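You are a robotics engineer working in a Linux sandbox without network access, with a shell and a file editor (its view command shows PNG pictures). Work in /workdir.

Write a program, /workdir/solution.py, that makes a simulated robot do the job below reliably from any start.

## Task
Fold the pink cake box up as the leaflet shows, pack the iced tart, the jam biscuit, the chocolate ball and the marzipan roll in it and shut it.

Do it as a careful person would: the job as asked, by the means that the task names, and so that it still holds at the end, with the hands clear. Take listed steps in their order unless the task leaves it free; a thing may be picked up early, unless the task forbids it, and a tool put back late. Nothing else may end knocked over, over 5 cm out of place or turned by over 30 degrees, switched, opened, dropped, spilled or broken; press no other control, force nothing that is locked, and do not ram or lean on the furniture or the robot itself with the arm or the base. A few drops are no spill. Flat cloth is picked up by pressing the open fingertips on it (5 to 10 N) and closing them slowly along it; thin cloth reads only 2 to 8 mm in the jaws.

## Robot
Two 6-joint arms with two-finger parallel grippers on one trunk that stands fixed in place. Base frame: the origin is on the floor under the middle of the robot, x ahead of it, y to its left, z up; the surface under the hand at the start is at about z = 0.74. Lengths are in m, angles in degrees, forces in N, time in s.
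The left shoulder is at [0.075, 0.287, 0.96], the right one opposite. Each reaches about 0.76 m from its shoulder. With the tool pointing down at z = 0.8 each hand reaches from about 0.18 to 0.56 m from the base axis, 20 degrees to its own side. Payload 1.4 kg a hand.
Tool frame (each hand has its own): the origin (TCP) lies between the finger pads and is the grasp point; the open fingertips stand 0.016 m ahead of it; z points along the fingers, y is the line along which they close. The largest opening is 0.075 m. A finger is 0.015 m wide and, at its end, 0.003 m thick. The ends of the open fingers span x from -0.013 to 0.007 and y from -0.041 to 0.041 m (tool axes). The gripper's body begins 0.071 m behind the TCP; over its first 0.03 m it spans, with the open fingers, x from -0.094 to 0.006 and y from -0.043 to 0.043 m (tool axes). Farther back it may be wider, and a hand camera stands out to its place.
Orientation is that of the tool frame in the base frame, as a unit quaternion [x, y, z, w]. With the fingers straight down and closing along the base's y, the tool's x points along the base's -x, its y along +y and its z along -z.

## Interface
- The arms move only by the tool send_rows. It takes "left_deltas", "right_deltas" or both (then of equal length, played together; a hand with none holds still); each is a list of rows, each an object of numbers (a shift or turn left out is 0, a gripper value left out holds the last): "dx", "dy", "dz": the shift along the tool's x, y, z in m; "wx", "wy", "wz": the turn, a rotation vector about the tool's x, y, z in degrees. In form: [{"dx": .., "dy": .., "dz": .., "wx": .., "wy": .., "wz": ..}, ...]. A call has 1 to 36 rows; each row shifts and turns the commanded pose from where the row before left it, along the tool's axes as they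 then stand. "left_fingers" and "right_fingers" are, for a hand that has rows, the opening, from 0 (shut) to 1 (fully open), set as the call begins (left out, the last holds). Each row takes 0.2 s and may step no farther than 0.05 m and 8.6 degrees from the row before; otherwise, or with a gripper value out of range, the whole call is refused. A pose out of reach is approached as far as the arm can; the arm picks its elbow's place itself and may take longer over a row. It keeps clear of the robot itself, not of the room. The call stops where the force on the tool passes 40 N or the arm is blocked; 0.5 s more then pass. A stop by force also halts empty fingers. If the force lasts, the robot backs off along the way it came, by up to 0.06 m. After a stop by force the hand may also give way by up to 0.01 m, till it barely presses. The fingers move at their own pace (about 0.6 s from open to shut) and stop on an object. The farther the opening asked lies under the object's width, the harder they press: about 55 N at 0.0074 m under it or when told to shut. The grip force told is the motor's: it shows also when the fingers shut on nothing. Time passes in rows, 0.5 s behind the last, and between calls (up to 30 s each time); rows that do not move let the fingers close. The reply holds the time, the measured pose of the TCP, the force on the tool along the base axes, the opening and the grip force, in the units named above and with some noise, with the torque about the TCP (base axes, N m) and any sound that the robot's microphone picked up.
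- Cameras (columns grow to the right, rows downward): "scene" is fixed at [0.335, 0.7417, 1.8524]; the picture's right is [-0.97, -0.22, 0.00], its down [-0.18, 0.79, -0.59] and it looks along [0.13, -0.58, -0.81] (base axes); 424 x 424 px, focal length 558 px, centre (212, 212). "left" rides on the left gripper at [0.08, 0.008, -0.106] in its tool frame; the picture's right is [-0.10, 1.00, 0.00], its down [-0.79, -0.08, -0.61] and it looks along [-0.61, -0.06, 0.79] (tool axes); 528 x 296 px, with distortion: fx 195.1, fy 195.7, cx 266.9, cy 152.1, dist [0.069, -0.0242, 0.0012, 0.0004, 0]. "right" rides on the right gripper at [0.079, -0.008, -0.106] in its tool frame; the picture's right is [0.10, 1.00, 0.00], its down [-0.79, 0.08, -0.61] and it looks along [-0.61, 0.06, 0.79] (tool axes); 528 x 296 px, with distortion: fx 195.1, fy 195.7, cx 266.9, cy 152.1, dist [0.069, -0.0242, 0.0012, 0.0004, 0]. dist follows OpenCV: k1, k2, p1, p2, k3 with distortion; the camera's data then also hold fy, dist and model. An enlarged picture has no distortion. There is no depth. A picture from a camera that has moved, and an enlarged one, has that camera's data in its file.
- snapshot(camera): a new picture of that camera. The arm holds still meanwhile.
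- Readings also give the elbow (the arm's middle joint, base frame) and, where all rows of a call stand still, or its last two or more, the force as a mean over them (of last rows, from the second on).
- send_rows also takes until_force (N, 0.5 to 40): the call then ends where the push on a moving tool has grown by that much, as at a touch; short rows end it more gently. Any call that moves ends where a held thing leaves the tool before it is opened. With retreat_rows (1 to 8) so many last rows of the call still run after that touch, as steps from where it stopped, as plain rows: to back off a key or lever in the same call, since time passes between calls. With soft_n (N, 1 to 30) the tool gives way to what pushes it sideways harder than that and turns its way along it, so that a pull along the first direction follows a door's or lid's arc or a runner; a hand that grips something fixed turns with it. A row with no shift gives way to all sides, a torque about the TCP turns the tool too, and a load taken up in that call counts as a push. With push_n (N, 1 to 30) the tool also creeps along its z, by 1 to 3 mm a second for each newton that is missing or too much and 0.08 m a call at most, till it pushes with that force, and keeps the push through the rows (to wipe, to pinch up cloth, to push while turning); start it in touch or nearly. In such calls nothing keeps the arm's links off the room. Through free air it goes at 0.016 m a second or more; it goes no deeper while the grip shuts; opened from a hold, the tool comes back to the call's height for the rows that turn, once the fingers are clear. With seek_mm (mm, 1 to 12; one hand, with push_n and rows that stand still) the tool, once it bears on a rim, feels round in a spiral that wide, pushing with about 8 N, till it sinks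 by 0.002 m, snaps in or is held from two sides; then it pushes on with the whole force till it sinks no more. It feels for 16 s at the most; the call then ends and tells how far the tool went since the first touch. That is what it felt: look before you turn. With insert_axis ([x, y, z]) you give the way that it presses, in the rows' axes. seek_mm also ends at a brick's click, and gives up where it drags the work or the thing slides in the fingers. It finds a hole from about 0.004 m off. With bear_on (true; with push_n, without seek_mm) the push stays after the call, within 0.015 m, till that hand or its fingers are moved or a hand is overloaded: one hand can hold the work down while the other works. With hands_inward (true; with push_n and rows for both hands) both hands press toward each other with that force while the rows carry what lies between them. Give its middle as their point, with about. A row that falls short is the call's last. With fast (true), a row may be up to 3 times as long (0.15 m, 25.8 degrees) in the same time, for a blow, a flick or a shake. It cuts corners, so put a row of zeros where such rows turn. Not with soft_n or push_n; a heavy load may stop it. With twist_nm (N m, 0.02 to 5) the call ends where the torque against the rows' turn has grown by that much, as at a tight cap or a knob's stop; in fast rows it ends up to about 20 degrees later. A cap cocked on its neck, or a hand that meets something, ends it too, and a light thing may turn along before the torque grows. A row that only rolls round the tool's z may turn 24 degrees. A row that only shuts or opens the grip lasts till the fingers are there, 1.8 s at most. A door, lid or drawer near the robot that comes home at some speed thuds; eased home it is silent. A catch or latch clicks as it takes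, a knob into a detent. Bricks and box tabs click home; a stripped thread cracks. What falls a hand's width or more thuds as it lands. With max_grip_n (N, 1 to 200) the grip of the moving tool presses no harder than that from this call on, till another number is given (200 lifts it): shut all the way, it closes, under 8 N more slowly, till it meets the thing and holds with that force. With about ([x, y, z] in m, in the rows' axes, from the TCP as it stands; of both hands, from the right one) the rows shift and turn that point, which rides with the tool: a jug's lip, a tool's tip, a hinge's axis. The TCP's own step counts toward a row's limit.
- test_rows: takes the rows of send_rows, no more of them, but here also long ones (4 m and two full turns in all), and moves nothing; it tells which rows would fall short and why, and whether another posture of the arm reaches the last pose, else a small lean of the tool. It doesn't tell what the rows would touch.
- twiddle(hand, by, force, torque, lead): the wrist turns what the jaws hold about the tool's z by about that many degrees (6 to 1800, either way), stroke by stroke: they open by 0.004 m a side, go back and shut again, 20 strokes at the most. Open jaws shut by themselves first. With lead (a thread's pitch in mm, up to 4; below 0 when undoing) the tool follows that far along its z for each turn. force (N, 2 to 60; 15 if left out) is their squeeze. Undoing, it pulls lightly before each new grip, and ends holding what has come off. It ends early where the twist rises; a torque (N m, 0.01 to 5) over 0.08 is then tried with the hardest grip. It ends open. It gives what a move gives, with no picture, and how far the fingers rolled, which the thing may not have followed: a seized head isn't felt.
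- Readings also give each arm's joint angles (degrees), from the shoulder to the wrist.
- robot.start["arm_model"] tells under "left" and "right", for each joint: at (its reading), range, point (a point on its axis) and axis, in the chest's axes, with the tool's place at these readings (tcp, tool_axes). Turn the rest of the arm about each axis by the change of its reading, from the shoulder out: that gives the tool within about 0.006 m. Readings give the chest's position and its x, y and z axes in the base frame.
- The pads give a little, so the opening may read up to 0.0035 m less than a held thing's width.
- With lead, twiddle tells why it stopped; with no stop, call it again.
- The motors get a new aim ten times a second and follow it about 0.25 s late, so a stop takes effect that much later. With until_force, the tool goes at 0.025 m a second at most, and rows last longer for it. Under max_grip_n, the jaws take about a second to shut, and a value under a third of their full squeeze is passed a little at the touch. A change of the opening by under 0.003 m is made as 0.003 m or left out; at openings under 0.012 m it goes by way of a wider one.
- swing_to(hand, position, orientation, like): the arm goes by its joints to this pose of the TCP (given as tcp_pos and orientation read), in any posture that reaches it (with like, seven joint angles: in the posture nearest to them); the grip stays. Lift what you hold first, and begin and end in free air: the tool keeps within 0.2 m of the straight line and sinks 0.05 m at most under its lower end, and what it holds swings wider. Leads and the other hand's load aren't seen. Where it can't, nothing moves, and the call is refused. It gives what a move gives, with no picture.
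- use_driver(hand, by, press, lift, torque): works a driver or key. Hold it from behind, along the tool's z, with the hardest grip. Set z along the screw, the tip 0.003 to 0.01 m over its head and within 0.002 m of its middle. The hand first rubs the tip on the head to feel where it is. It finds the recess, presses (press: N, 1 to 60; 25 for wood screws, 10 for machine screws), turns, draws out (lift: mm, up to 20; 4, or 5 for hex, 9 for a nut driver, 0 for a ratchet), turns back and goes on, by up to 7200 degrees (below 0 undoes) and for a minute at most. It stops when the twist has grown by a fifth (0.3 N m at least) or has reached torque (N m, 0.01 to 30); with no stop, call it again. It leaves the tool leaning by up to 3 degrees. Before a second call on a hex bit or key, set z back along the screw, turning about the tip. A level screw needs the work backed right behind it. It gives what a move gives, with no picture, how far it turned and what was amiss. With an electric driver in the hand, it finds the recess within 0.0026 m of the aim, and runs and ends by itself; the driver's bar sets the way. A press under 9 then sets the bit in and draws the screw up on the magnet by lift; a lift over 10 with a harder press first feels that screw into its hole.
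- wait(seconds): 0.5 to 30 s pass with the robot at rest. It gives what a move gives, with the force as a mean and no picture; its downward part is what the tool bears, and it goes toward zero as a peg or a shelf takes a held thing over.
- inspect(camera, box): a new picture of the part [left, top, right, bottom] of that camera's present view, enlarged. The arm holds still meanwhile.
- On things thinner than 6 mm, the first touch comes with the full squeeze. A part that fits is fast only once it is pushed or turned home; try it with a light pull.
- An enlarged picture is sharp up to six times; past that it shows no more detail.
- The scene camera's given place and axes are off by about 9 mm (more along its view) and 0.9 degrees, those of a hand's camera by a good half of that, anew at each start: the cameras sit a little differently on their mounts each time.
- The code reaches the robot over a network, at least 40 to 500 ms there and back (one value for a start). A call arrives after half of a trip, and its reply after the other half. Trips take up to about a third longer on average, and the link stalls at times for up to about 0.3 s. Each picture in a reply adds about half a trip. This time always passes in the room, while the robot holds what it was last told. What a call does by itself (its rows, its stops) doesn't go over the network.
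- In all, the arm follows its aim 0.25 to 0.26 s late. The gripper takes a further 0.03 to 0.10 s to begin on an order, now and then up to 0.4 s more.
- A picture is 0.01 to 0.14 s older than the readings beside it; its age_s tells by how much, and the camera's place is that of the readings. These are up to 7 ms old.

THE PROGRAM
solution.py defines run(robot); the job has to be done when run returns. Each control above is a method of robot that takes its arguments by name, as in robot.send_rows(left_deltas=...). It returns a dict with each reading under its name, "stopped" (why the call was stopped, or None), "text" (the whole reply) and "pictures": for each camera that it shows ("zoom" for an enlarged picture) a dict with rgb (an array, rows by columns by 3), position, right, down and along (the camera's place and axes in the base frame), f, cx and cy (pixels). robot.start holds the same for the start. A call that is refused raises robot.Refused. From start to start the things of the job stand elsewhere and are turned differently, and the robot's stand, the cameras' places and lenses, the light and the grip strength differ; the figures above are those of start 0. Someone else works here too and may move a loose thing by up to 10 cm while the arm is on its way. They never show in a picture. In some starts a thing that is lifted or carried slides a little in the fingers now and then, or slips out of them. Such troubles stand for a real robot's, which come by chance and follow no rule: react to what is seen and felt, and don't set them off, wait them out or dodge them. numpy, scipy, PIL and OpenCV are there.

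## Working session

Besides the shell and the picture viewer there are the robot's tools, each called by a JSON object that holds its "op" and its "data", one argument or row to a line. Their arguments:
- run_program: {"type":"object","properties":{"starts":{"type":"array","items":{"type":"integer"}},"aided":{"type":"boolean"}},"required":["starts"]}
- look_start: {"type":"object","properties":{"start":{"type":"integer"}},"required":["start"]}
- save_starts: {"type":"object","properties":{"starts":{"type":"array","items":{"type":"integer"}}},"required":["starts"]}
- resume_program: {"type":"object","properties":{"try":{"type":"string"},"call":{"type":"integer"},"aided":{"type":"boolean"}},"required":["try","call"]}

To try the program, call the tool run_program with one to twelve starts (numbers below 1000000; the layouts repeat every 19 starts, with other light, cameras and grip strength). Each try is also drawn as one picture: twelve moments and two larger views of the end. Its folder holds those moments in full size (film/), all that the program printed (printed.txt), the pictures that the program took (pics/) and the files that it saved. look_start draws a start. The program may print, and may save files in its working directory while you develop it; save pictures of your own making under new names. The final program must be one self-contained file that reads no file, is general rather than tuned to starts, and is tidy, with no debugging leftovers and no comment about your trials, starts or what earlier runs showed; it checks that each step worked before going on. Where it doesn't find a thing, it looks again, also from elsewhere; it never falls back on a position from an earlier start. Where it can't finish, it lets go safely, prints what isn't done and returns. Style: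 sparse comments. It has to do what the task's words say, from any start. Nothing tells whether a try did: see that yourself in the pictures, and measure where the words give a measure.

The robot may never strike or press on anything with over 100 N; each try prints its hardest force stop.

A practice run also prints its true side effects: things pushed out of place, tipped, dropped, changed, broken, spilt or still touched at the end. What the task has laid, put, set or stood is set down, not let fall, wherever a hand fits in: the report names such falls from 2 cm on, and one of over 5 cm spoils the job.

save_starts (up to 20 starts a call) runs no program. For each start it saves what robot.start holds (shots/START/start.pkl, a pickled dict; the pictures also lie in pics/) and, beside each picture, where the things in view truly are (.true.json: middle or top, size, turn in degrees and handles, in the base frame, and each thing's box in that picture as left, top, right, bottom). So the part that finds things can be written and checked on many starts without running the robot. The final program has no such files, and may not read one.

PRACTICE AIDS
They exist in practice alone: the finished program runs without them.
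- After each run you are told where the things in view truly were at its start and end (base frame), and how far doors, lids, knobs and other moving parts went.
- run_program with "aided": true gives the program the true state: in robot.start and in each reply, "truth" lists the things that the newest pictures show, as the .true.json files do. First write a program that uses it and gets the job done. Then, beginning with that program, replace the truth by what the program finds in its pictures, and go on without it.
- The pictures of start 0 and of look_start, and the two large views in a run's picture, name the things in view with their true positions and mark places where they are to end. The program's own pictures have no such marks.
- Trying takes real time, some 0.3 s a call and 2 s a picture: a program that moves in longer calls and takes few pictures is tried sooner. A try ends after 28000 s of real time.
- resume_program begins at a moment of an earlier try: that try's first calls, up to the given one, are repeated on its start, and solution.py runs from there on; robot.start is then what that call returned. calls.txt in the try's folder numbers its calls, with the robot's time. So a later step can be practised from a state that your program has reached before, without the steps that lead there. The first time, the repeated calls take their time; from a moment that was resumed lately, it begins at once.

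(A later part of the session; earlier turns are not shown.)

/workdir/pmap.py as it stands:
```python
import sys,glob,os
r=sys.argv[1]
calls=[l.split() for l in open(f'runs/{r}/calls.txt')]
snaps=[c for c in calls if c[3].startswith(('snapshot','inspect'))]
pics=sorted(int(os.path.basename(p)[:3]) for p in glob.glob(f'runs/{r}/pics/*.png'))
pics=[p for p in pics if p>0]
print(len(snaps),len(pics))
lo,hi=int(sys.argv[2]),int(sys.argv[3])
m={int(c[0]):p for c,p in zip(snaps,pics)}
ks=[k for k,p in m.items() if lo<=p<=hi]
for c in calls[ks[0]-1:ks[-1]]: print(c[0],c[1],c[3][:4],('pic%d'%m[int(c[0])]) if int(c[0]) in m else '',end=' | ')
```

```bash
cd /workdir && grep -n "CAKE_" src/*.py && cat src/g_shut.py
```

```text
src/f_pack.py:5:CAKE_FORCE, CAKE_SHARE = 3, 0.84
src/f_pack.py:158:        self.move(arm, opening=CAKE_SHARE * cake.width, max_grip_n=CAKE_FORCE, pause=6)


# ---------------------------------------------------------------- the lid

SIDE_CLAMP = 'lid', vec(168, 72, 0), astride(-Y, X, -30)
FORK = 'lid', vec(201, -5, 7), astride(-X, -Y, -45)
TUCK_POSE, LID_POSE, SHUT_POSE = vec(338, 142, 12), vec(358, 140, 11), vec(420, 130, 22)


class Closer(Packer):
    def frame(self, flap, angle):
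        return panel_frames(self.angles({flap: angle}))[flap]

    def in_box(self, arm):
        return self.where(arm), box_frame(self.state)[1].T @ self.pose(arm)[1]

    def other(self, arm):
        return self.left if arm is self.right else self.right

    def bend_wing(self, arm, R, turning, top):
        """Takes a wing round with the shut fingers, pushing as hard as it takes while the hand that holds the lid
        pushes back. Returns the angle reached and a function that gives both hands' commands for other angles."""
        wing, inward, holder = arm.name + ' wing', -arm.side * Y, self.other(arm)

        def pose(angle):
            (o, F), Q = self.frame(wing, angle), rot(Z, turning * angle / top) @ R
            along = F.T @ Q[:, 2]
            behind = 4 - 12 * min(0, along[2]) / max(along @ inward, 0.45)
            return o + F @ vec(180, 113 * arm.side, -behind), Q

        def commands(angle, share, grip):
            (point, Q), force = pose(angle), share * self.frame(wing, angle)[1] @ push
            return {arm: [self.aim(arm, point, Q, force)],
                    holder: [self.aim(holder, point, grip[1], -force - 1.5 * Z, grip[1].T @ (point - grip[0]))]}

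        start = min(self.angle(wing), 80) - 14
        tip, Q = pose(start)
        self.hover(arm, tip - 60 * Q[:, 2], Q)
        self.note('hover', arm)
        tip, Q = pose(start)
        self.go(arm, (tip - 50 * Q[:, 2], Q), opening=0, pause=1)
        self.go(arm, (tip, Q), step=12)
        grip, goal, push, lag = self.in_box(holder), start + 14, O, 0
        for _ in range(14):
            step = min(top - goal, np.clip((24 if goal < 85 else 15) - lag, 0, 24))
            push = push + 2 * Z * np.clip(90 - goal, 0, step) / 90
            goal += step
            self.run(commands(goal, 1, grip), step=10)
            origin, H = self.in_box(holder)
            finger = grip[0] + grip[1] @ H.T @ (self.where(arm) - origin)
            miss = self.frame(wing, goal)[1].T @ (pose(goal)[0] - finger)
            lag = np.degrees(miss[2] / 33)
            self.note(f'goal {goal:.0f} lag {lag:.0f} dr {miss @ inward:.0f} push {push}', arm)
            if goal - lag > top - 4 or push[2] > 5:
                break
            push = push + 0.08 * (miss[2] * Z + (miss @ inward) * inward)
        return goal - lag, commands

    def fold_right_wing(self, top=148):
        arm = self.right
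        angle, commands = self.bend_wing(arm, hand(45, heading(60), 65), -30, top)
        self.wait(6)
        self.note('held', arm)
        grip = self.held(*SIDE_CLAMP)
        for back, share in ((top - 20, 0.4), (top - 45, 0.1), (65, 0)):
            self.run(commands(back, share, grip))
        self.withdraw(arm, 60)
        self.move(arm, opening=75)
        self.loosen(5, 3)
        self.expect('lid', self.angle('lid'), 3)
        self.expect('right wing', 0.634 * angle - 5, 4)
        self.look(arm)
        self.note('rest', arm)

    def crease_left_wing(self, top=92):
        """Takes the wing's first spring out in a grip; pushed instead, it would turn the box in the fork."""
        arm, A = self.left, astride(-Y, -X, -40)
        at = lambda angle, out=0: self.held('left wing', vec(175, 108, 0) - out * A[:, 2], A, {'left wing': angle})
        self.hover(arm, *at(self.angle('left wing'), 80))
        start = self.angle('left wing')
        self.go(arm, at(start, 60), opening=45)
        self.go(arm, at(start), step=15)
        self.move(arm, opening=0)
        self.note('gripped', arm)
        self.check_grip(arm, 'left wing')
        self.go(arm, *map(at, np.linspace(start, top, 8)), step=10)
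        self.note('over', arm)
        self.wait(5)
        self.go(arm, at(75), at(55))
        self.move(arm, opening=25)
        self.go(arm, at(55, 60))
        self.move(arm, opening=75)
        self.expect('left wing', sprung(top), 6)
        self.loosen(4, 4)
        self.look(arm)
        self.note('rest', arm)

    def guide_left_wing(self):
        """Holds the wing in while the other hand lowers the lid, until the wall has taken it."""
        arm = self.left
        _, commands = self.bend_wing(arm, hand(90, heading(-75), 50), 0, 106)
        paths = {arm: [], self.right: []}
        for lid in np.linspace(self.angle('lid'), 54, 16):
            self.expect('lid', lid, 3)
            for each, command in commands(106, 1, self.held(*FORK)).items():
                paths[each] += command
        self.run(paths, pause=1)
        self.note('guided', arm)
        self.withdraw(arm, 50)
        self.loosen(5, 4)
        self.peer(arm, vec(-10, 80, 190), hand(0, X, 5), 'left wing', (88, 55, 20), 3)
        self.note('checked', arm)
        return self.angle('left wing') > 76

    def lower_lid(self):
        for _ in range(3):
            if self.angle('left wing') < 40:
                self.crease_left_wing()
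            if self.guide_left_wing():
                self.steer_lid(self.right, FORK, 58, SHUT_POSE)
                self.right.trim()
                self.note('lowered', self.right)
                return
            self.steer_lid(self.right, FORK, -3, LID_POSE)
        raise Failure('the left wing does not go inside the wall')

    def crease_tuck(self, top=105):
        """Bends the tuck over in a firm grip while the other hand takes the lid back."""
        arm, grip = self.right, ('tuck', vec(249, -48, 0), astride(-X, -Y, -60))
        self.hover(arm, vec(20, -150, 160), hand(45, heading(60), 60))
        self.note('hover', arm)
        tip, R = self.held(*grip)
        self.go(arm, (tip - 75 * R[:, 2], R))
        self.go(arm, (tip, R), opening=50, step=15)
        self.move(arm, opening=0, max_grip_n=200)
        self.note('gripped', arm)
        start = self.angle('lid'), self.angle('tuck')

        def swing(first, last, count):
            shapes = [{'lid': lid, 'tuck': tuck} for lid, tuck in np.linspace(first, last, count)]
            self.run({arm: [self.aim(arm, *self.held(*grip, shape)) for shape in shapes],
                      self.left: [self.aim(self.left, *self.held(*SIDE_CLAMP, shape), -1.5 * Z) for shape in shapes]})

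        swing(start, (-20, top), 20)
        self.note('swung', arm)
        self.wait(6)
        self.note('held', arm)
        swing((-20, top), (-5, 60), 8)
        self.move(arm, opening=40)
        self.withdraw(arm, 70)
        self.move(arm, opening=75)
        self.loosen(5, 3)
        self.expect('lid', -5, 3)
        self.expect('tuck', 60, 4)
        self.note('rest', arm)

    def fork(self, out=0, up=0):
        """The pose astride the lid and the folded tuck; the hand doesn't follow a lid that is nearly shut."""
        F = self.frame('lid', min(self.angle('lid'), 58))[1]
        return self.on('lid', FORK[1]) + F @ vec(out, 0, -up), F @ FORK[2]

    def fork_tuck(self):
        """Comes down with one finger on the tuck and the other behind the lid; the tuck's spring is the grip."""
        arm = self.right
        self.hover(arm, *self.fork(88))
        self.note('hover', arm)
        along = -self.frame('lid', self.angle('lid'))[1][:, 0]
        self.go(arm, self.fork(48), opening=40, step=15, pause=1)
        self.note('above', arm)
        for out, force in ((33, 1.5), (18, 2.5), (3, 2.5)):
            self.go(arm, self.fork(out), force=force * along, step=8)
            self.note(f'down {out}', arm)
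        self.go(arm, self.fork(), force=1.5 * along, opening=17, max_grip_n=200, pause=3)
        self.expect('tuck', 150, 4)
        self.note('squeezed', arm)

    def steer_lid(self, arm, grip, lid, goal):
        """Takes the box to a pose and its lid to an angle with the hand that holds the lid."""
        start, path = np.r_[self.state[BOX], self.angle('lid')], []
        for share in np.linspace(0, 1, 5):
            *self.state[BOX], angle = start + share * (np.r_[goal, lid] - start)
            path.append(self.aim(arm, *self.held(*grip, {'lid': angle}), -1.5 * Z))
        self.move(arm, *path, step=12, swing=5, pause=1)
        self.expect('lid', lid, 4)
        self.loosen(8, 3)
        if self.interrupted():
            raise Failure('the lid is not in the fingers')

    def clamp_lid(self):
        arm = self.left
        outside = lambda d: self.held('lid', SIDE_CLAMP[1] + d * vec(0.15, 1, 0) + 6 * Z, SIDE_CLAMP[2])
        self.loosen(5, 4)
        self.peer(arm, vec(20, 110, 170), hand(0, X, 30))
        self.hover(arm, *outside(85))
        self.note('hover', arm)
        self.go(arm, outside(50), outside(0), step=15)
        self.go(arm, self.held(*SIDE_CLAMP), opening=0, pause=3)
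        self.expect('left wing', 0, 1)
        self.note('clamped', arm)

    def on_lid(self, angle, gap=0):
        return self.on('lid', vec(182, 55, -CARD - gap), {'lid': angle}), hand(-45, heading(-60), 22)

    def tuck_in(self):
        """Lowers the tuck behind the front wall and draws the fork out while the other hand keeps the lid down."""
        left, right = self.arms
        tip, R = self.on_lid(60)
        self.hover(left, tip + 60 * Z, R)
        self.note('hover', left)
        angle = 162 - self.angle('back')
        self.expect('lid', angle, 2)
        self.run({left: [self.aim(left, *self.on_lid(angle, 35))], right: [self.aim(right, *self.fork(), -Z)]},
                 openings={left: 0}, step=10, pause=1)
        self.note('low', right)
        self.go(left, self.on_lid(angle), force=-2 * Z, step=10)
        self.note('on lid', left)
        self.go(right, self.fork(2, 5), opening=27, pause=1)
        self.note('opened', right)
        for out in (12, 24, 40):
            self.expect('lid', angle + out / 8, 2)
            self.run({left: [self.aim(left, *self.on_lid(angle + out / 8), -2 * Z)],
                      right: [self.aim(right, *self.fork(out, 5))]}, step=8)
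            self.note(f'out {out}', right)
        self.go(right, self.fork(55, 35))
        self.note('right off', right)

    def press_lid(self):
        """Holds the lid shut till its crease has set; tells whether it stays so."""
        arm = self.left
        if arm.width > 10:
            self.hover(arm, *self.on_lid(70, 60))
            self.go(arm, self.on_lid(70, 10), opening=0, pause=1)
        self.go(arm, self.on_lid(85), force=-2 * Z, step=6)
        self.note('85', arm)
        self.go(arm, self.on_lid(90), force=-6 * Z, step=6)
        self.note('90', arm)
        self.wait(8)
        self.go(arm, *map(self.on_lid, (90, 85, 70, 50)), step=6)
        self.note('up', arm)
        for flap, angle in (('lid', 91), ('tuck', 95), ('left wing', 89), ('right wing', 89)):
            self.expect(flap, angle, 2)
        self.withdraw(arm)
        self.loosen(3, 2)
        self.peer(arm, vec(0, 170, 130), hand(-90, heading(-90), 42), 'lid', (91, 75, 55))
        self.note('end', arm)
        return self.angle('lid') > 85

    def crease_lid(self):
        self.clamp_lid()
        self.steer_lid(self.left, SIDE_CLAMP, -5, TUCK_POSE)
        if self.angle('tuck') < 45:
            self.crease_tuck()
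        if self.angle('right wing') < 70:
            self.fold_right_wing()

    def hand_over_lid(self):
        self.steer_lid(self.left, SIDE_CLAMP, 15, self.state[BOX].copy())
        self.fork_tuck()
        self.move(self.left, opening=40)
        self.withdraw(self.left, 90)
        self.expect('left wing', 10, 8)
        self.steer_lid(self.right, FORK, -3, LID_POSE)

    def shut(self):
        if self.angle('lid') < 65:
            self.crease_lid()
            self.hand_over_lid()
            self.lower_lid()
            self.tuck_in()
        if not self.press_lid():
            raise Failure('the lid does not stay shut')
```

```bash
cd /workdir && cat src/f_pack.py
```

```text
# ---------------------------------------------------------------- packing; cakes are kept track of in the base frame

GRIP_HEIGHT, CARRY_HEIGHT = 2, 80
# The cakes are soft: the jaws stop at this force, or else at this share of a cake's width.
CAKE_FORCE, CAKE_SHARE = 3, 0.84
PACK_POSE, GATE = vec(335, 140, 38), vec(0, -180, CARRY_HEIGHT)
TRAY_VIEWS = ((420, -230, 80), (470, -190, 0), (330, -200, 0), (420, -120, 80), (420, -330, 70), (400, 20, 60))
Plan = namedtuple('Plan', 'room lean take give goal')


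def leaning(yaw, lean):
    return hand(yaw, heading(yaw), lean)


def arm_room(arm, tip, R):
    """How far a pose in the base frame is from the joints' ends (degrees) and from the robot's body (2 mm)."""
    joints = inverse(arm.side, tip, R)
    balls, radii = arm_balls(arm.side, joints)[3:], BALL_RADII[3:]
    return min(joint_margin(joints), np.min(balls[:, 0] - radii - np.where(balls[:, 2] - radii < 905, 164, 125)) / 2)


def cake_outline(name, find):
    cake = CAKES[name]
    ends = [O] if find.axis is None else [20 * heading(find.axis), -20 * heading(find.axis)]
    return np.vstack([find.foot + end + cake.width / 2 * RING + 0.7 * cake.height * Z for end in ends])


class Packer(Folder):
    def __init__(self, robot):
        super().__init__(robot)
        self.cakes, self.packed, self.places, self.surveys = {}, [], [], 0

    def set_box(self):
        """Takes the box by its left wall to where the right hand reaches all of its floor."""
        arm = self.left
        tip, R = self.grip_wall(arm)
        self.carry(arm, (tip + Z, R), PACK_POSE)
        self.move(arm, opening=40)
        self.withdraw(arm)
        self.move(arm, opening=75)
        self.confirm(arm)
        self.note('set', arm)
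        self.park(arm)

    def spot(self, name, share=1):
        return vec(*self.state[:2], FLOOR) + share * rot(Z, self.state[2]) @ vec(*CAKES[name].spot, 0)

    def inside_box(self, point):
        o, B = box_frame(self.state)
        return np.all(np.abs((point - o) @ B)[:2] < (HALF_DEPTH, HALF_WIDTH))

    def sight(self, name, picture, around, reach):
        """The best match for a cake on the tray or the table near a place, or in the box."""
        camera, others = self.right.camera(self.state), [find.foot for find in self.cakes.values()] + [O]
        finds = [Find(0, around, None)]
        for level, centre, span in ((TRAY, around, reach), (TABLE, around, reach), (FLOOR, self.state, 90)):
            find = find_cake(picture, *camera, name, vec(*centre[:2], level), span)
            if self.inside_box(find.foot) == (level == FLOOR) and cdist([find.foot], others).min() > 36:
                finds.append(find._replace(score=find.score - 0.08 * (level != TRAY)))
        return max(finds, key=attrgetter('score'))

    def survey_cakes(self, name):
        """Searches for all cakes from above; the one named has to be among those found."""
        for _ in TRAY_VIEWS:
            x, y, yaw = TRAY_VIEWS[self.surveys % len(TRAY_VIEWS)]
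            self.surveys += 1
            self.travel(self.right, within_reach(-1, vec(x, y, 940), leaning(yaw, -12)), 75)
            picture = self.snapshot(self.right)
            for (sure, near), each in product(((0.66, np.inf), (0.53, 190)), CAKES):
                if each not in self.cakes:
                    find = self.sight(each, picture, vec(420, y + 30, TABLE), 270)
                    if find.score > sure and cdist([find.foot], self.places + [O]).min() < near:
                        self.cakes[each] = find
                        self.places += [find.foot] * int(find.foot[2] == TRAY)
            if len(self.cakes) == len(CAKES):
                break
        if name not in self.cakes:
            raise Failure(f'the {name} is not to be found')

    def plan(self, name, goals, headings):
        """The lean, the goal and the headings at both ends that leave the right hand most room."""
        cake, find, (o, B) = CAKES[name], self.cakes[name], box_frame(self.state)
        card = o + np.r_[self.rim(), place(self.state[ANGLES], FACE, FACE_OWNER)[0]] @ B.T
        others = [cake_outline(*item) for item in self.cakes.items() if item[0] != name]
        things = np.vstack([card[card[:, 2] > TABLE + 4]] + others)

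        def room(foot, yaw, lean, opening):
            R, tip = leaning(yaw, lean), foot + GRIP_HEIGHT * Z
            least = min(arm_room(self.right, tip, R), arm_room(self.right, tip + 70 * Z, R),
                        *[2 * hand_distance((things - tip - rise * Z) @ R, opening).min() + 12 for rise in (0, 30)])
            return min(least, 12) + least / 20

        plans = []
        for lean in range(-20, 37, 4):
            yaws = range(-120, 131, 10) if find.axis is None else (find.axis, find.axis + 180)
            here, take = max((room(find.foot, yaw, lean, min(75, cake.width + 26)), yaw) for yaw in yaws)
            for goal in goals:
                there, give = max((room(goal, yaw, lean, cake.width + 4), yaw) for yaw in headings)
                plans.append(Plan(min(here, there) - abs(lean - 22) / 10, lean, take, give, goal))
        return max(plans, key=attrgetter('room'))

    def next_move(self, name):
        """Plans a cake's way into the box, or else to a handier place on the tray."""
        turns = np.arange(-30, 61, 10) if self.cakes[name].axis is None else 90
        plans = [self.plan(name, [self.spot(name)], np.atleast_1d(self.state[2] + turns))]
        if plans[0].room < 1 and self.places:
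            taken = [find.foot for find in self.cakes.values()]
            middle = vec(*np.mean(self.places, 0)[:2], TRAY)
            free = [goal for goal in self.places + [middle] if cdist([goal], taken).min() > 60]
            plans += [self.plan(name, free, range(-90, 91, 30))] if free else []
        return max(plans, key=attrgetter('room'))

    def recheck(self, name, reach, sure=0.6):
        """Looks at a cake again; tells whether it still stands about where it was thought to."""
        before = self.cakes.pop(name)
        picture = self.snapshot(self.right)
        find = find_cake(picture, *self.right.camera(self.state), name, before.foot, reach)
        if find.score < sure:
            find = max(find, self.sight(name, picture, before.foot, 120), key=attrgetter('score'))
        self.note(f'saw {find.score:.2f} {(find.foot - before.foot)} {find.axis}')
        if find.score < min(sure, 0.52):
            return False
        self.cakes[name] = find
        return np.linalg.norm(find.foot - before.foot) < reach

    def holding(self, name):
        return self.right.squeeze > 1.1 and self.right.width < CAKES[name].width + 2

    def pick(self, name, plan):
        """Takes a cake up by its sides; returns the tool's point at its foot, or None."""
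        arm, cake = self.right, CAKES[name]
        corner = lower_corner(leaning(0, plan.lean))

        def aim(height, force=O):
            _, foot, axis = self.cakes[name]
            yaw = plan.take if axis is None else plan.take + wrap(axis - plan.take, 180)
            R = leaning(yaw, plan.lean)
            return self.aim_world(arm, foot + heading(yaw) + (height - R[2] @ corner) * Z, R, force)

        self.travel(arm, aim(80), 75)
        if not self.recheck(name, 40):
            return None
        self.move(arm, aim(52), step=15)
        if not self.recheck(name, 15):
            return None
        (eye, axes), find = arm.camera(self.state), self.cakes[name]
        ray = axes.T @ (find.foot + 15 * Z - eye)
        self.move(arm, aim(52), aim(8), step=10, opening=min(75, cake.width + 26))
        self.move(arm, aim(-3, -6 * Z), step=4, pause=1)
        if self.where(arm, corner)[2] > find.foot[2] - TABLE + 7:
            return None
        self.feel_table(arm, corner, find.foot[2] - TABLE)
        eye, axes = arm.camera(self.state, arm.looked_from)
        middle = eye + axes @ ray * (find.foot[2] + 15 - eye[2]) / (axes[2] @ ray)
        self.cakes[name] = find._replace(foot=vec(*middle[:2], find.foot[2]))
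        self.move(arm, aim(GRIP_HEIGHT), step=5, pause=1)
        self.note(f'before {self.cakes[name].foot - self.pose(arm)[0]}')
        self.move(arm, opening=CAKE_SHARE * cake.width, max_grip_n=CAKE_FORCE, pause=6)
        tip, R = self.pose(arm)
        along, offset = unit(R[:, 0] * [1, 1, 0]), self.cakes[name].foot - tip
        foot = R.T @ (np.clip(offset @ along, -2, 4) * along + offset[2] * Z)
        self.note(f'offset {offset @ along:.1f} {offset @ R[:, 1]:.1f} {offset[2]:.1f}')
        self.note(f'grip {foot} {arm.squeeze} N', arm)
        if self.holding(name):
            self.move(arm, aim(30), step=12)
        return foot if self.holding(name) else None

    def bring(self, name, R, foot):
        """Carries a cake past the lid's wing and over its spot; tells whether the box is there to take it."""
        arm = self.right
        gate = self.aim_world(arm, self.to_world(GATE, R)[0], R, at=foot)
        aim = lambda: self.aim_world(arm, self.spot(name) + CARRY_HEIGHT * Z, R, at=foot)
        self.move(arm, *self.transit(arm, gate, 50), swing=7)
        for _ in range(4):
            if not self.holding(name) or not self.look(arm) or self.astray(PACK_POSE):
                break
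            if np.linalg.norm(aim()[0] - arm.command[0]) < 15:
                return True
            self.move(arm, aim())
        self.move(arm, gate)
        return False

    def put(self, name, plan, foot):
        """Sets a cake down at its goal, or back where it was; tells whether it stayed in the fingers till then."""
        arm, yaw, goals = self.right, plan.give, [plan.goal]
        aim = lambda goal, height: self.aim_world(arm, goal + height * Z, leaning(yaw, plan.lean), at=foot)
        packing = plan.goal[2] == FLOOR
        if packing and self.bring(name, leaning(yaw, plan.lean), foot):
            goals = [self.spot(name, share) for share in (1, 0.85, 0.7)]
            self.move(arm, aim(goals[0], 62), step=10)
        elif self.holding(name):
            if packing:
                yaw, goals = plan.take, [self.cakes[name].foot]
            self.move(arm, *self.transit(arm, aim(goals[0], 45), 50), swing=7)
        if not self.holding(name):
            return False
        self.move(arm, aim(goals[0], 30), step=8, pause=1)
        self.snapshot(arm)
        for goal in goals:
            self.move(arm, aim(goal, 30), aim(goal, -2), step=6, pause=1)
            self.note('down', arm, foot)
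            if self.where(arm, foot)[2] < goal[2] - TABLE + 10:
                break
        held = self.holding(name)
        self.move(arm, opening=CAKES[name].width + 4, max_grip_n=200, pause=1)
        self.move(arm, aim(goal, 85), step=12)
        self.move(arm, opening=75)
        self.loosen(3, 2)
        self.cakes[name] = Find(1, goal, None if self.cakes[name].axis is None else yaw)
        if packing and goal[2] != FLOOR:
            raise Failure('the box is not where it was')
        return held

    def pack_cake(self, name):
        for _ in range(8):
            if self.astray(PACK_POSE):
                self.park(self.right)
                self.set_box()
                self.cakes.pop(name, None)
            for each in self.packed:
                self.cakes[each] = self.cakes[each]._replace(foot=self.spot(each))
            if name not in self.cakes:
                self.survey_cakes(name)
            if np.linalg.norm(self.cakes[name].foot - self.spot(name)) < 21:
                return self.packed.append(name)
            plan = self.next_move(name)
            self.note(f'{name} plan {np.rint(plan[:4])}')
            foot = self.pick(name, plan)
            if foot is not None and self.put(name, plan, foot):
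                self.recheck(name, 14, 0.3)
            elif self.right.width < 74:
                self.move(self.right, opening=min(75, CAKES[name].width + 20), max_grip_n=200)
                self.cakes.pop(name, None)
        raise Failure(f'the {name} does not get into the box')

    def pack(self):
        for name in CAKES:
            if name not in self.packed:
                self.pack_cake(name)
        self.park(self.right)
```

```bash
cd /workdir && cat src/d_hands.py && cat src/h_job.py
```

```text
# ---------------------------------------------------------------- moves; poses are in the box's frame

FREE_NEAR, FREE_FAR, FREE_RIGHT = 180, 628, 32
SURVEY_PLACES = (330, 190), (330, 330), (400, 60), (430, 220)


def hand(yaw, toward=X, lean=0):
    """Tool axes, fingers down: the camera behind the heading yaw, the tips swung by lean toward a direction."""
    return rot(np.cross(toward, Z), lean) @ rot(Z, yaw) @ DOWN


def pad(R, direction, opening=75):
    """The tool's point at the end of the finger pad that lies toward a direction."""
    return np.sign(R[:, 1] @ direction) * opening / 2 * Y


def lower_corner(R):
    return np.clip(-60 * R[2, 0], -5, 5) * X


def astride(inward, camera_side, skew=0):
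    """Tool axes, on the flat blank, with a pad on each face of the card and the fingers pointing inward."""
    return rot(Z, skew) @ np.c_[camera_side, np.cross(inward, camera_side), inward]


def family(flap):
    return [flap] + [name for child, panel in PANELS.items() if panel[0] == flap for name in family(child)]


class Hands(Rig):
    def note(self, *a):
        pass

    def rim(self):
        return place(self.state[ANGLES], RIM, RIM_OWNER)[0]

    def held(self, panel, point, R, shape=None):
        """The pose of a hand that holds a panel at a point of the flat blank."""
        o, F = panel_frames(self.angles(shape or {}))[panel]
        return o + F @ point, F @ R

    def go(self, arm, *poses, force=O, at=O, **options):
        return self.move(arm, *[self.aim(arm, *pose, force, at) for pose in poses], **options)

    def travel(self, arm, goal, opening):
        height = max(self.rim()[:, 2].max(), 40) + 30
        return self.move(arm, *self.transit(arm, goal, height), opening=opening, step=40, swing=8.2)

    def park(self, arm):
        for _ in range(3):
            if self.travel(arm, (vec(300, 460 if arm is self.left else -300, 950), DOWN), None):
                return

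    def confirm(self, arm, *guesses):
        if not self.look(arm, *guesses):
            raise Failure('the box does not look as it should')

    def peer(self, arm, point, R, *guesses, at=O):
        """Goes to a pose by the box with open fingers and looks at it from there."""
        self.travel(arm, within_reach(arm.side, *self.aim(arm, point, R, at=at)), 75)
        self.confirm(arm, *guesses)

    def hover(self, arm, point, R, *guesses, at=O):
        """Peers until the box is found where it was expected."""
        for _ in range(4):
            self.peer(arm, point, R, *guesses, at=at)
            if np.linalg.norm(self.where(arm, at) - point) < 15:
                return
        raise Failure(f'the {arm.name} hand does not get to the box')

    def survey(self, flaps=()):
        """Searches the table for the box, from several places if need be; the flaps named may stand anyhow."""
        arm = self.left
        for x, y in SURVEY_PLACES:
            self.travel(arm, within_reach(1, vec(x, y, 960), hand(0, X, -15)), 75)
            scene, picture = Picture(self.robot.snapshot(camera='scene')['pictures']['scene']), self.snapshot(arm)
            self.state[:2] = 400, y
            backing = lambda state: scene.agreement(*box_view(state, scene.position, scene.axes), state[ANGLES])
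            best = max(self.search(arm, picture, 192, np.arange(-180, 180, 8), scene),
                       key=lambda fit: fit.score + backing(fit.state) / 25)
            if self.adopt([self.reshape(arm, picture, best, flaps)]):
                self.note('found', arm)
                return
        raise Failure('the box is not to be found')

    def clear_hands(self):
        for arm in self.arms:
            if self.pose(arm)[0][2] < TABLE + 195:
                slack = self.aim_world(arm, *self.pose(arm))
                self.move(arm, slack, opening=min(75, arm.width + 22), max_grip_n=200, pause=3)
                self.withdraw(arm, 70)
            self.park(arm)

    def astray(self, pose):
        return np.linalg.norm(self.state[:2] - pose[:2]) > 30 or abs(self.state[2] - pose[2]) > 12

    def pin(self, arm, spot, R, force=12):
        """Holds the card down with the shut fingers."""
        at = lower_corner(R)
        self.hover(arm, spot - 95 * R[:, 2], R, at=at)
        self.go(arm, (spot - 85 * R[:, 2], R), at=at, opening=0, pause=1)
        self.go(arm, (spot - 13 * R[:, 2], R), at=at, step=20)
        touch, pressed = (self.aim(arm, spot + CARD * Z, R, -f * Z, at)[0] for f in (0, force))
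        force *= 132 / max(132, np.linalg.norm(pressed - touch))
        self.go(arm, (spot + CARD * Z, R), at=at, step=5)
        for push in force * vec(1, 0.8, 0.6):
            self.move(arm, *[self.aim(arm, spot + CARD * Z, R, -f * push * Z, at) for f in (0.33, 0.67, 1)], step=12)
            if not self.interrupted():
                return
        raise Failure(f'the {arm.name} hand cannot hold the box down')

    def withdraw(self, arm, distance=85, opening=None):
        """Lets off any push and draws the hand back along its fingers."""
        tip, R = self.pose(arm)
        back = within_reach(arm.side, *self.aim_world(arm, tip - distance * R[:, 2], R))
        self.move(arm, self.aim_world(arm, tip, R), back, opening=opening)

    def in_free_area(self, x, y, yaw, margin=0):
        """The nearest pose at which the box keeps off the robot, the tray and the leaflet."""
        reach = self.rim() @ rot(Z, yaw).T
        x = max(min(x, FREE_FAR - reach[:, 0].max()), FREE_NEAR - reach[:, 0].min())
        return vec(x, max(y, FREE_RIGHT + margin - reach[:, 1].min()), yaw)

    def check_grip(self, arm, flap):
        if self.interrupted() or not 0.4 < arm.width < 9:
            raise Failure(f'the {flap} is not in the fingers')

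    def carry(self, arm, pose, goal):
        """Takes the box along to a pose (x, y, yaw) with a hand that holds a wall."""
        way, path = np.linspace(self.state[BOX], goal, 2 + int(abs(goal[2] - self.state[2]) / 12)), []
        for k, stage in enumerate(way):
            self.state[BOX] = self.in_free_area(*stage, 24 * (0 < k < len(way) - 1))
            path.append(self.aim(arm, *pose))
        self.move(arm, *path, step=14, swing=5, pause=1)
        self.loosen(5, 3)
        self.check_grip(arm, 'wall')

    def drag(self, goal, force):
        """Slides the flat blank's middle to a place (x, y)."""
        arm, R = self.left, hand(-self.state[2])
        self.pin(arm, O, R, force)
        spot, pull = self.where(arm) * [1, 1, 0] + CARD * Z, O
        self.state[:2] = goal
        for _ in range(4):
            self.go(arm, (spot + pull, R), force=-force * Z, step=12, pause=1)
            lag = (spot - self.where(arm)) * [1, 1, 0]
            if np.linalg.norm(lag) < 6:
                break
            pull = pull + lag
        self.withdraw(arm)
        self.loosen(10, 5)


# ---------------------------------------------------------------- the job

# Each step, in words, and the flaps whose angles are in doubt after it has gone wrong.
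STEPS = (
    (Closer.survey, 'finding the blank', ()),
    (Closer.fold_front, 'the front wall', ('front',)),
    (Closer.fold_back, 'the back wall', ('back', 'lid', 'left wing')),
    (Closer.fold_left_ears, 'the left ears', ('left front ear', 'left back ear', 'front', 'back', 'lid')),
    (Closer.fold_right_side, 'the right ears and side wall',
     ('right outer', 'right top', 'right inner', 'right front ear', 'right back ear')),
    (Closer.fold_left_side, 'the left side wall',
     ('left outer', 'left top', 'left inner', 'left front ear', 'left back ear')),
    (Closer.pack, 'packing the cakes', ('lid', 'left wing')),
    (Closer.shut, 'shutting the lid', ('lid', 'tuck', 'left wing', 'right wing')),
)


def attempt(job, step, flaps):
    """Does a step; after a failure it lets go, sees how the box stands and takes the step up from there."""
    for tries in range(1, 4):
        try:
            if tries > 1:
                job.clear_hands()
                job.survey(flaps)
                job.park(job.left)
            return step(job)
        except (Failure, job.robot.Refused, ValueError) as failure:
            if tries == 3:
                raise Failure(failure)
            print(f'Once more, as {failure}.')


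def run(robot):
    job = Closer(robot)
    job.park(job.right)
    for done, (step, _, flaps) in enumerate(STEPS):
        try:
            attempt(job, step, flaps)
        except Failure as failure:
            print(f'Giving up, as {failure}. Not done:', ', '.join(words for _, words, _ in STEPS[done:]))
            break
    job.clear_hands()
```

```bash
cd /workdir && ls runs | grep -E "^(129|130|131)" ; grep -n "right wing\|goal\|== ck" runs/130_start74013/log.txt | tail -40; grep -n "def look" -A45 src/c_rig.py
```

```text
129_start73003
129_start73104
129_start73205
129_start73306
129_start73407
129_start73508
129_start73609
129_start73710
129_start73811
129_start73912
129_start74013
129_start74114
130_start73104
130_start73508
130_start74013
131_start73104
2:== ck survey call 5 t 3.5
21:== ck fold_front call 88 t 142.5
35:== ck fold_back call 142 t 243.7
46:== ck fold_left_ears call 186 t 338.6
94:== ck fold_right_side call 315 t 583.8
112:== ck fold_left_side call 369 t 675.4
152:== ck pack call 475 t 864.0
163:506 924s goal 24 lag 5 dr 4 push [0.  0.  0.5] r [  60.2 -116.9  120.9] f [-0.9  0.7 -0.3] w0.0/32 | lid=-6(-5) tuck=60(60) lw=3(0) rt=95(89) rw=12(-0) | [351 136  11]  [351 137  14]
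164:508 925s goal 43 lag 6 dr 4 push [0.  0.3 1.2] r [  46.9 -112.4  122.4] f [ 0.6  3.2 -1.6] w0.0/31 | lid=-7(-5) tuck=60(60) lw=3(0) rt=95(89) rw=31(-0) | [351 136  11]  [351 137  14]
165:510 927s goal 62 lag -1 dr 3 push [0.  0.6 1.8] r [  36.3 -101.5  122.9] f [ 1.4  3.5 -1.7] w0.0/31 | lid=-6(-5) tuck=60(60) lw=3(0) rt=95(89) rw=52(-0) | [351 135  11]  [351 137  14]
166:512 929s goal 86 lag 3 dr -3 push [0.  0.8 2.3] r [ 35.2 -90.3 125.8] f [ 1.8  3.7 -1.7] w0.0/32 | lid=-6(-5) tuck=60(60) lw=2(0) rt=95(89) rw=74(-0) | [350 135  11]  [351 137  14]
167:514 930s goal 98 lag 4 dr -4 push [0.  0.6 2.5] r [ 34.5 -85.3 126. ] f [ 3.   4.7 -2.7] w0.0/31 | lid=-6(-5) tuck=60(60) rt=95(89) rw=88(-0) | [350 135  12]  [351 137  14]
168:516 931s goal 109 lag -1 dr -5 push [0.  0.2 2.7] r [ 35.5 -77.5 127.9] f [ 2.8  4.3 -2.5] w0.0/31 | lid=-6(-5) tuck=60(60) rt=95(89) rw=110(-0) | [350 134  12]  [351 137  14]
169:518 933s goal 125 lag -10 dr -4 push [ 0.  -0.1  2.7] r [ 39.4 -66.1 130.5] f [ 2.8  3.2 -1.9] w0.0/31 | lid=-7(-5) tuck=60(60) rt=95(89) ri=84(89) rw=139(-0) | [349 133  12]  [351 137  14]
170:520 934s goal 148 lag -11 dr -1 push [ 0.  -0.4  2.2] r [ 45.8 -56.9 129. ] f [ 3.7  2.4 -2.8] w0.0/31 | lid=-7(-5) tuck=60(60) rt=95(89) ri=84(89) rw=160(-0) | [349 133  13]  [351 137  14]
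184:564 1007s goal 75 lag 2 dr -1 push [0.  0.  0.5] l [ 37.8  94.1 126.2] f [ 0.7 -1.7 -0.8] w0.0/41 | lid=-4(-4) tuck=154(150) lw=74(52) rw=95(97) | [360 133  13]  [358 133  15]
185:566 1008s goal 98 lag 0 dr -2 push [0.  0.  0.9] l [ 34.7  83.  126. ] f [ 0.2 -2.1 -0.9] w0.0/42 | lid=-4(-4) tuck=154(150) lw=95(52) rw=95(97) | [360 133  13]  [358 133  15]
186:568 1010s goal 106 lag -0 dr -1 push [0.  0.2 0.9] l [ 34.7  78.5 126.5] f [ 0.7 -2.6 -0.9] w0.0/42 | lid=-4(-4) tuck=154(150) lw=104(52) rw=95(97) | [360 133  13]  [358 133  15]
202:== ck shut call 601 t 1060.3
337:    def look(self, arm, flap=None, angles=(None,), doubt=5):
338-        """Updates the estimate from a new picture, trying each of several angles for a flap."""
339-        return self.judge(arm, self.snapshot(arm), flap, angles, doubt)
340-
341-    def judge(self, arm, picture, flap, angles, doubt):
342-        self.covariance += np.diag(self.play(1)) ** 2
343-        fits = []
344-        for angle in angles:
345-            state, covariance = self.state.copy(), self.covariance.copy()
346-            if flap:
347-                assume(state, covariance, ANGLES.start + FLAPS.index(flap), angle, doubt)
348-            fits.append(self.fit(arm, picture, state, covariance))
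349-        best = max(fits, key=lambda fit: fit.score)
350-        if best.inliers < 45 or best.spill > 0.015 or best.bare > 0.2 or best.surprise > 30:
351-            fits += self.search(arm, picture, 132, self.state[2] + np.arange(-48, 49, 6))
352-            fits += [self.refit(arm, picture, fit.state, 15, 8) for fit in (best, max(fits, key=attrgetter('score')))]
353-        return self.adopt(fits)
```

```bash
cd /workdir && sed -n 225,380p src/c_rig.py; ls runs/129_start74013; cat runs/129_start74013/printed.txt; grep -h "rest" runs/1[0-3]*/log.txt | grep "rw=" | grep "tuck=6\|tuck=5" | awk '{for(i=1;i<=NF;i++) if($i ~ /^rw=/) print $i}' | sort | uniq -c | sort -k2 | head -80
```

```text
    def mask_hands(self, arm, picture):
        position, axes = arm.camera(self.state)
        for each in self.arms:
            tip, R = self.pose(each)
            hulls = [tip + hull @ R.T for hull in hand_hulls(each.width)]
            if each is not arm:
                balls = arm_balls(each.side, each.joints + self.state[each.offsets])
                hulls += [centre + 1.3 * radius * np.r_[np.eye(3), -np.eye(3)]
                          for centre, radius in zip(balls, BALL_RADII[:12])]
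            picture.hide([(hull - position) @ axes for hull in hulls], 5 if each is arm else 12)
        return picture

    def update(self, function, indices, value, doubt, gate):
        """Corrects the estimate by a measured value of a function of it, unless that is too far off."""
        J = linearise(function, self.state, indices)
        spread, surprise = J @ self.covariance @ J.T + doubt ** 2 * np.eye(len(J)), value - function(self.state)
        if surprise @ np.linalg.solve(spread, surprise) > gate:
            return False
        gain = self.covariance @ J.T @ np.linalg.inv(spread)
        self.state = self.state + gain @ surprise
        self.covariance = self.covariance - gain @ J @ self.covariance
        return True

    def feel_table(self, arm, at, height):
        """Learns from a light touch at a known height."""
        def level(state):
            tip, R = forward(arm.side, arm.joints + state[arm.offsets])
            return (tip + R @ at)[2:] - TABLE

        self.note(f'touch {level(self.state)[0] - height:.1f}')
        self.update(level, np.r_[arm.offsets], height, 1, 30)

    def calibrate(self, arm, picture):
        """Learns how the camera sits from where it sees the open fingertips."""
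        def apexes(state):
            position, axes = arm.camera_mount(state)
            return picture.project((FINGER_APEXES - position) @ axes).ravel()

        seen = picture.fingertips(picture.project((FINGER_APEXES - arm.mount[0]) @ arm.mount[1]))
        if seen is not None:
            arm.calibrations += self.update(apexes, np.r_[arm.mount_errors], seen.ravel(), 0.8, 20)

    def view(self, arm, state=None):
        """The camera's pose in the box's frame."""
        state = self.state if state is None else state
        return box_view(state, *arm.camera(state))

    def fit(self, arm, picture, state, covariance, spans=(20, 12, 6, 4, 3, 3)):
        """Corrects an estimate by a picture and rates the result."""
        position, axes = self.view(arm, state)

        def seen(other):
            p, R = self.view(arm, other)
            return np.r_[p - position, rotvec(R @ axes.T), other[ANGLES] - state[ANGLES]]

        J = linearise(seen, state, np.r_[BOX, ANGLES, arm.offsets, arm.mount_errors])
        spread = J @ covariance @ J.T + np.diag(np.r_[[0.3] * 3, [0.1] * 3, [0.01] * len(FLAPS)]) ** 2
        change, left, inliers = fit_box(picture, position, axes, state[ANGLES], spread, spans)
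        mask = picture.silhouette(position + change[:3], turn(change[3:6]) @ axes, state[ANGLES] + change[6:])
        core = cv2.erode(mask, np.ones((5, 5), np.uint8)) > 0
        around = cv2.dilate(mask, np.ones((41, 41), np.uint8)) > cv2.dilate(mask, np.ones((7, 7), np.uint8))
        patches = cv2.connectedComponents(np.uint8(picture.pink))[1]
        joined = np.isin(patches, np.unique(patches[picture.pink & core]))
        pink = max(np.sum(picture.pink & core), 1)
        spill = np.sum(joined & around & (picture.lost_red < 0.03)) / pink
        bare = np.sum((picture.pinkness < -0.2) & ~picture.dark & core) / pink
        surprise = change @ np.linalg.solve(spread, change)
        gain, shift = covariance @ J.T @ np.linalg.inv(spread), 0 * state
        for _ in range(5):
            shift = gain @ (change - seen(state + shift) + J @ shift)
        score = inliers + np.sum(picture.evidence * mask, dtype=int) / 25 - surprise / 2
        return Fit(score, inliers, spill, bare, surprise, state + shift, covariance - gain @ (spread - left) @ gain.T)

    def refit(self, arm, picture, guess, shift, yaw, flaps=()):
        """Fits from a rough guess of the box's pose and of some flaps' angles."""
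        state, covariance = self.state.copy(), self.covariance + np.diag(self.play(2.5)) ** 2
        for i, doubt in [(0, shift), (1, shift), (2, yaw)] + [(ANGLES.start + FLAPS.index(flap), 10) for flap in flaps]:
            assume(state, covariance, i, guess[i], doubt)
        fit = self.fit(arm, picture, state, covariance, (30, 20, 12, 6, 4, 3, 3))
        return fit._replace(score=fit.score - 15)

    def search(self, arm, picture, reach, yaws, *more):
        """Fits for a box that may lie anywhere around."""
        views = [(picture, *arm.camera(self.state))] + [(each, each.position, each.axes) for each in more]
        poses = search_box(views, self.state[ANGLES], self.state[BOX], reach, yaws)
        return [self.refit(arm, picture, pose, 20, 8) for pose in poses]

    def reshape(self, arm, picture, best, flaps):
        """Betters a poor fit by trying flaps at all sorts of angles, one after the other."""
        changed = set()
        for flap, angle in product(flaps * 2, range(-46, 93, 23)):
            if flap not in self.fixed and (angle >= 0 or flap == 'lid') and (best.spill > 0.004 or best.bare > 0.02):
                guess = best.state.copy()
                guess[ANGLES.start + FLAPS.index(flap)] = angle
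                fit = self.refit(arm, picture, guess, 12, 4, changed | {flap})
                if fit.score > best.score + 15:
                    best, changed = fit, changed | {flap}
        return best

    def play(self, degrees):
        """A doubt for each entry of the state that is the angle of a bent flap which nothing holds."""
        doubts = np.zeros(len(self.state))
        doubts[ANGLES] = [degrees * (abs(self.angle(flap)) > 4 and flap not in self.fixed) for flap in FLAPS]
        return doubts

    def adopt(self, fits):
        self.best = best = max(fits, key=lambda fit: fit.score)
        if best.inliers < 25 or best.spill > 0.06 or best.bare > 0.5:
            return False
        self.state, self.covariance = best.state, best.covariance
        return True

    def look(self, arm, flap=None, angles=(None,), doubt=5):
        """Updates the estimate from a new picture, trying each of several angles for a flap."""
        return self.judge(arm, self.snapshot(arm), flap, angles, doubt)

    def judge(self, arm, picture, flap, angles, doubt):
        self.covariance += np.diag(self.play(1)) ** 2
        fits = []
        for angle in angles:
            state, covariance = self.state.copy(), self.covariance.copy()
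            if flap:
                assume(state, covariance, ANGLES.start + FLAPS.index(flap), angle, doubt)
            fits.append(self.fit(arm, picture, state, covariance))
        best = max(fits, key=lambda fit: fit.score)
        if best.inliers < 45 or best.spill > 0.015 or best.bare > 0.2 or best.surprise > 30:
            fits += self.search(arm, picture, 132, self.state[2] + np.arange(-48, 49, 6))
            fits += [self.refit(arm, picture, fit.state, 15, 8) for fit in (best, max(fits, key=attrgetter('score')))]
        return self.adopt(fits)
calls.txt
film
film.png
pics
printed.txt
solution.py
Once more, as the lid does not stay shut.
Once more, as the box does not look as it should.
Giving up, as the left hand does not get to the box. Not done: shutting the lid
      1 rw=79(87)
      1 rw=84(89)
      1 rw=85(89)
      1 rw=85(90)
      1 rw=86(87)
      1 rw=86(89)
      1 rw=86(91)
      1 rw=88(94)
      1 rw=89(93)
      1 rw=89(95)
      1 rw=90(92)
      2 rw=90(93)
      1 rw=90(94)
      1 rw=90(95)
      1 rw=90(96)
      1 rw=91(94)
      1 rw=91(95)
      2 rw=92(93)
      2 rw=92(94)
      2 rw=92(95)
      1 rw=93(91)
      1 rw=93(95)
      1 rw=93(97)
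      1 rw=94(89)
      2 rw=94(95)
      2 rw=94(97)
      2 rw=95(96)
      1 rw=95(98)
      1 rw=96(99)
```

```bash
cd /workdir && wc -l runs/129_start74013/calls.txt && sed -n 495,545p runs/129_start74013/calls.txt | cut -c1-220; python3 pmap.py 129_start74013 100 200 | tail -60
```

```text
512 runs/129_start74013/calls.txt
495 1030.2 s send_rows
496 1033.9 s send_rows
497 1036.7 s send_rows
498 1037.0 s snapshot
499 1037.4 s snapshot
500 1048.0 s send_rows
501 1053.0 s send_rows
502 1053.2 s snapshot
503 1055.0 s send_rows
504 1055.2 s snapshot
505 1057.0 s send_rows
506 1057.3 s snapshot
507 1058.9 s send_rows
508 1059.2 s snapshot
509 1061.5 s send_rows
510 1063.6 s send_rows
511 1068.5 s send_rows
512 1069.5 s send_rows
106 106
80 146.7 snap pic100 | 81 148.7 send  | 82 148.9 snap pic102 | 83 150.9 send  | 84 152.9 send  | 85 158.7 send  | 86 160.5 send  | 87 161.9 send  | 88 163.3 send  | 89 164.4 send  | 90 164.7 snap pic111 | 91 166.5 send  | 92 166.8 snap pic113 | 93 168.5 send  | 94 168.8 snap pic116 | 95 170.8 send  | 96 172.8 send  | 97 178.5 send  | 98 180.1 send  | 99 181.5 send  | 100 182.8 send  | 101 184.0 send  | 102 184.3 snap pic125 | 103 188.1 send  | 104 188.3 snap pic128 | 105 189.7 send  | 106 191.3 send  | 107 192.7 send  | 108 195.9 send  | 109 198.1 send  | 110 198.4 snap pic135 | 111 200.2 send  | 112 202.1 send  | 113 203.5 send  | 114 210.9 send  | 115 223.7 wait  | 116 226.6 send  | 117 228.2 send  | 118 229.4 send  | 119 230.5 send  | 120 230.8 snap pic147 | 121 233.8 send  | 122 238.2 send  | 123 242.2 send  | 124 242.4 snap pic152 | 125 244.0 send  | 126 245.4 send  | 127 250.8 send  | 128 251.7 send  | 129 253.1 send  | 130 255.3 send  | 131 255.5 snap pic160 | 132 260.2 send  | 133 264.5 send  | 134 264.8 snap pic164 | 135 268.1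 send  | 136 268.4 snap pic166 | 137 270.6 send  | 138 272.3 send  | 139 273.7 send  | 140 276.5 send  | 141 280.3 send  | 142 280.5 snap pic173 | 143 281.9 send  | 144 283.7 send  | 145 287.6 send  | 146 294.4 wait  | 147 296.2 send  | 148 297.6 send  | 149 303.4 send  | 150 303.6 snap pic182 | 151 306.6 send  | 152 306.9 snap pic184 | 153 308.3 send  | 154 310.1 send  | 155 314.3 send  | 156 321.1 wait  | 157 322.9 send  | 158 324.2 send  | 159 326.0 send  | 160 326.3 snap pic193 | 161 329.8 send  | 162 334.1 send  | 163 335.9 send  | 164 336.2 snap pic198 | 
```

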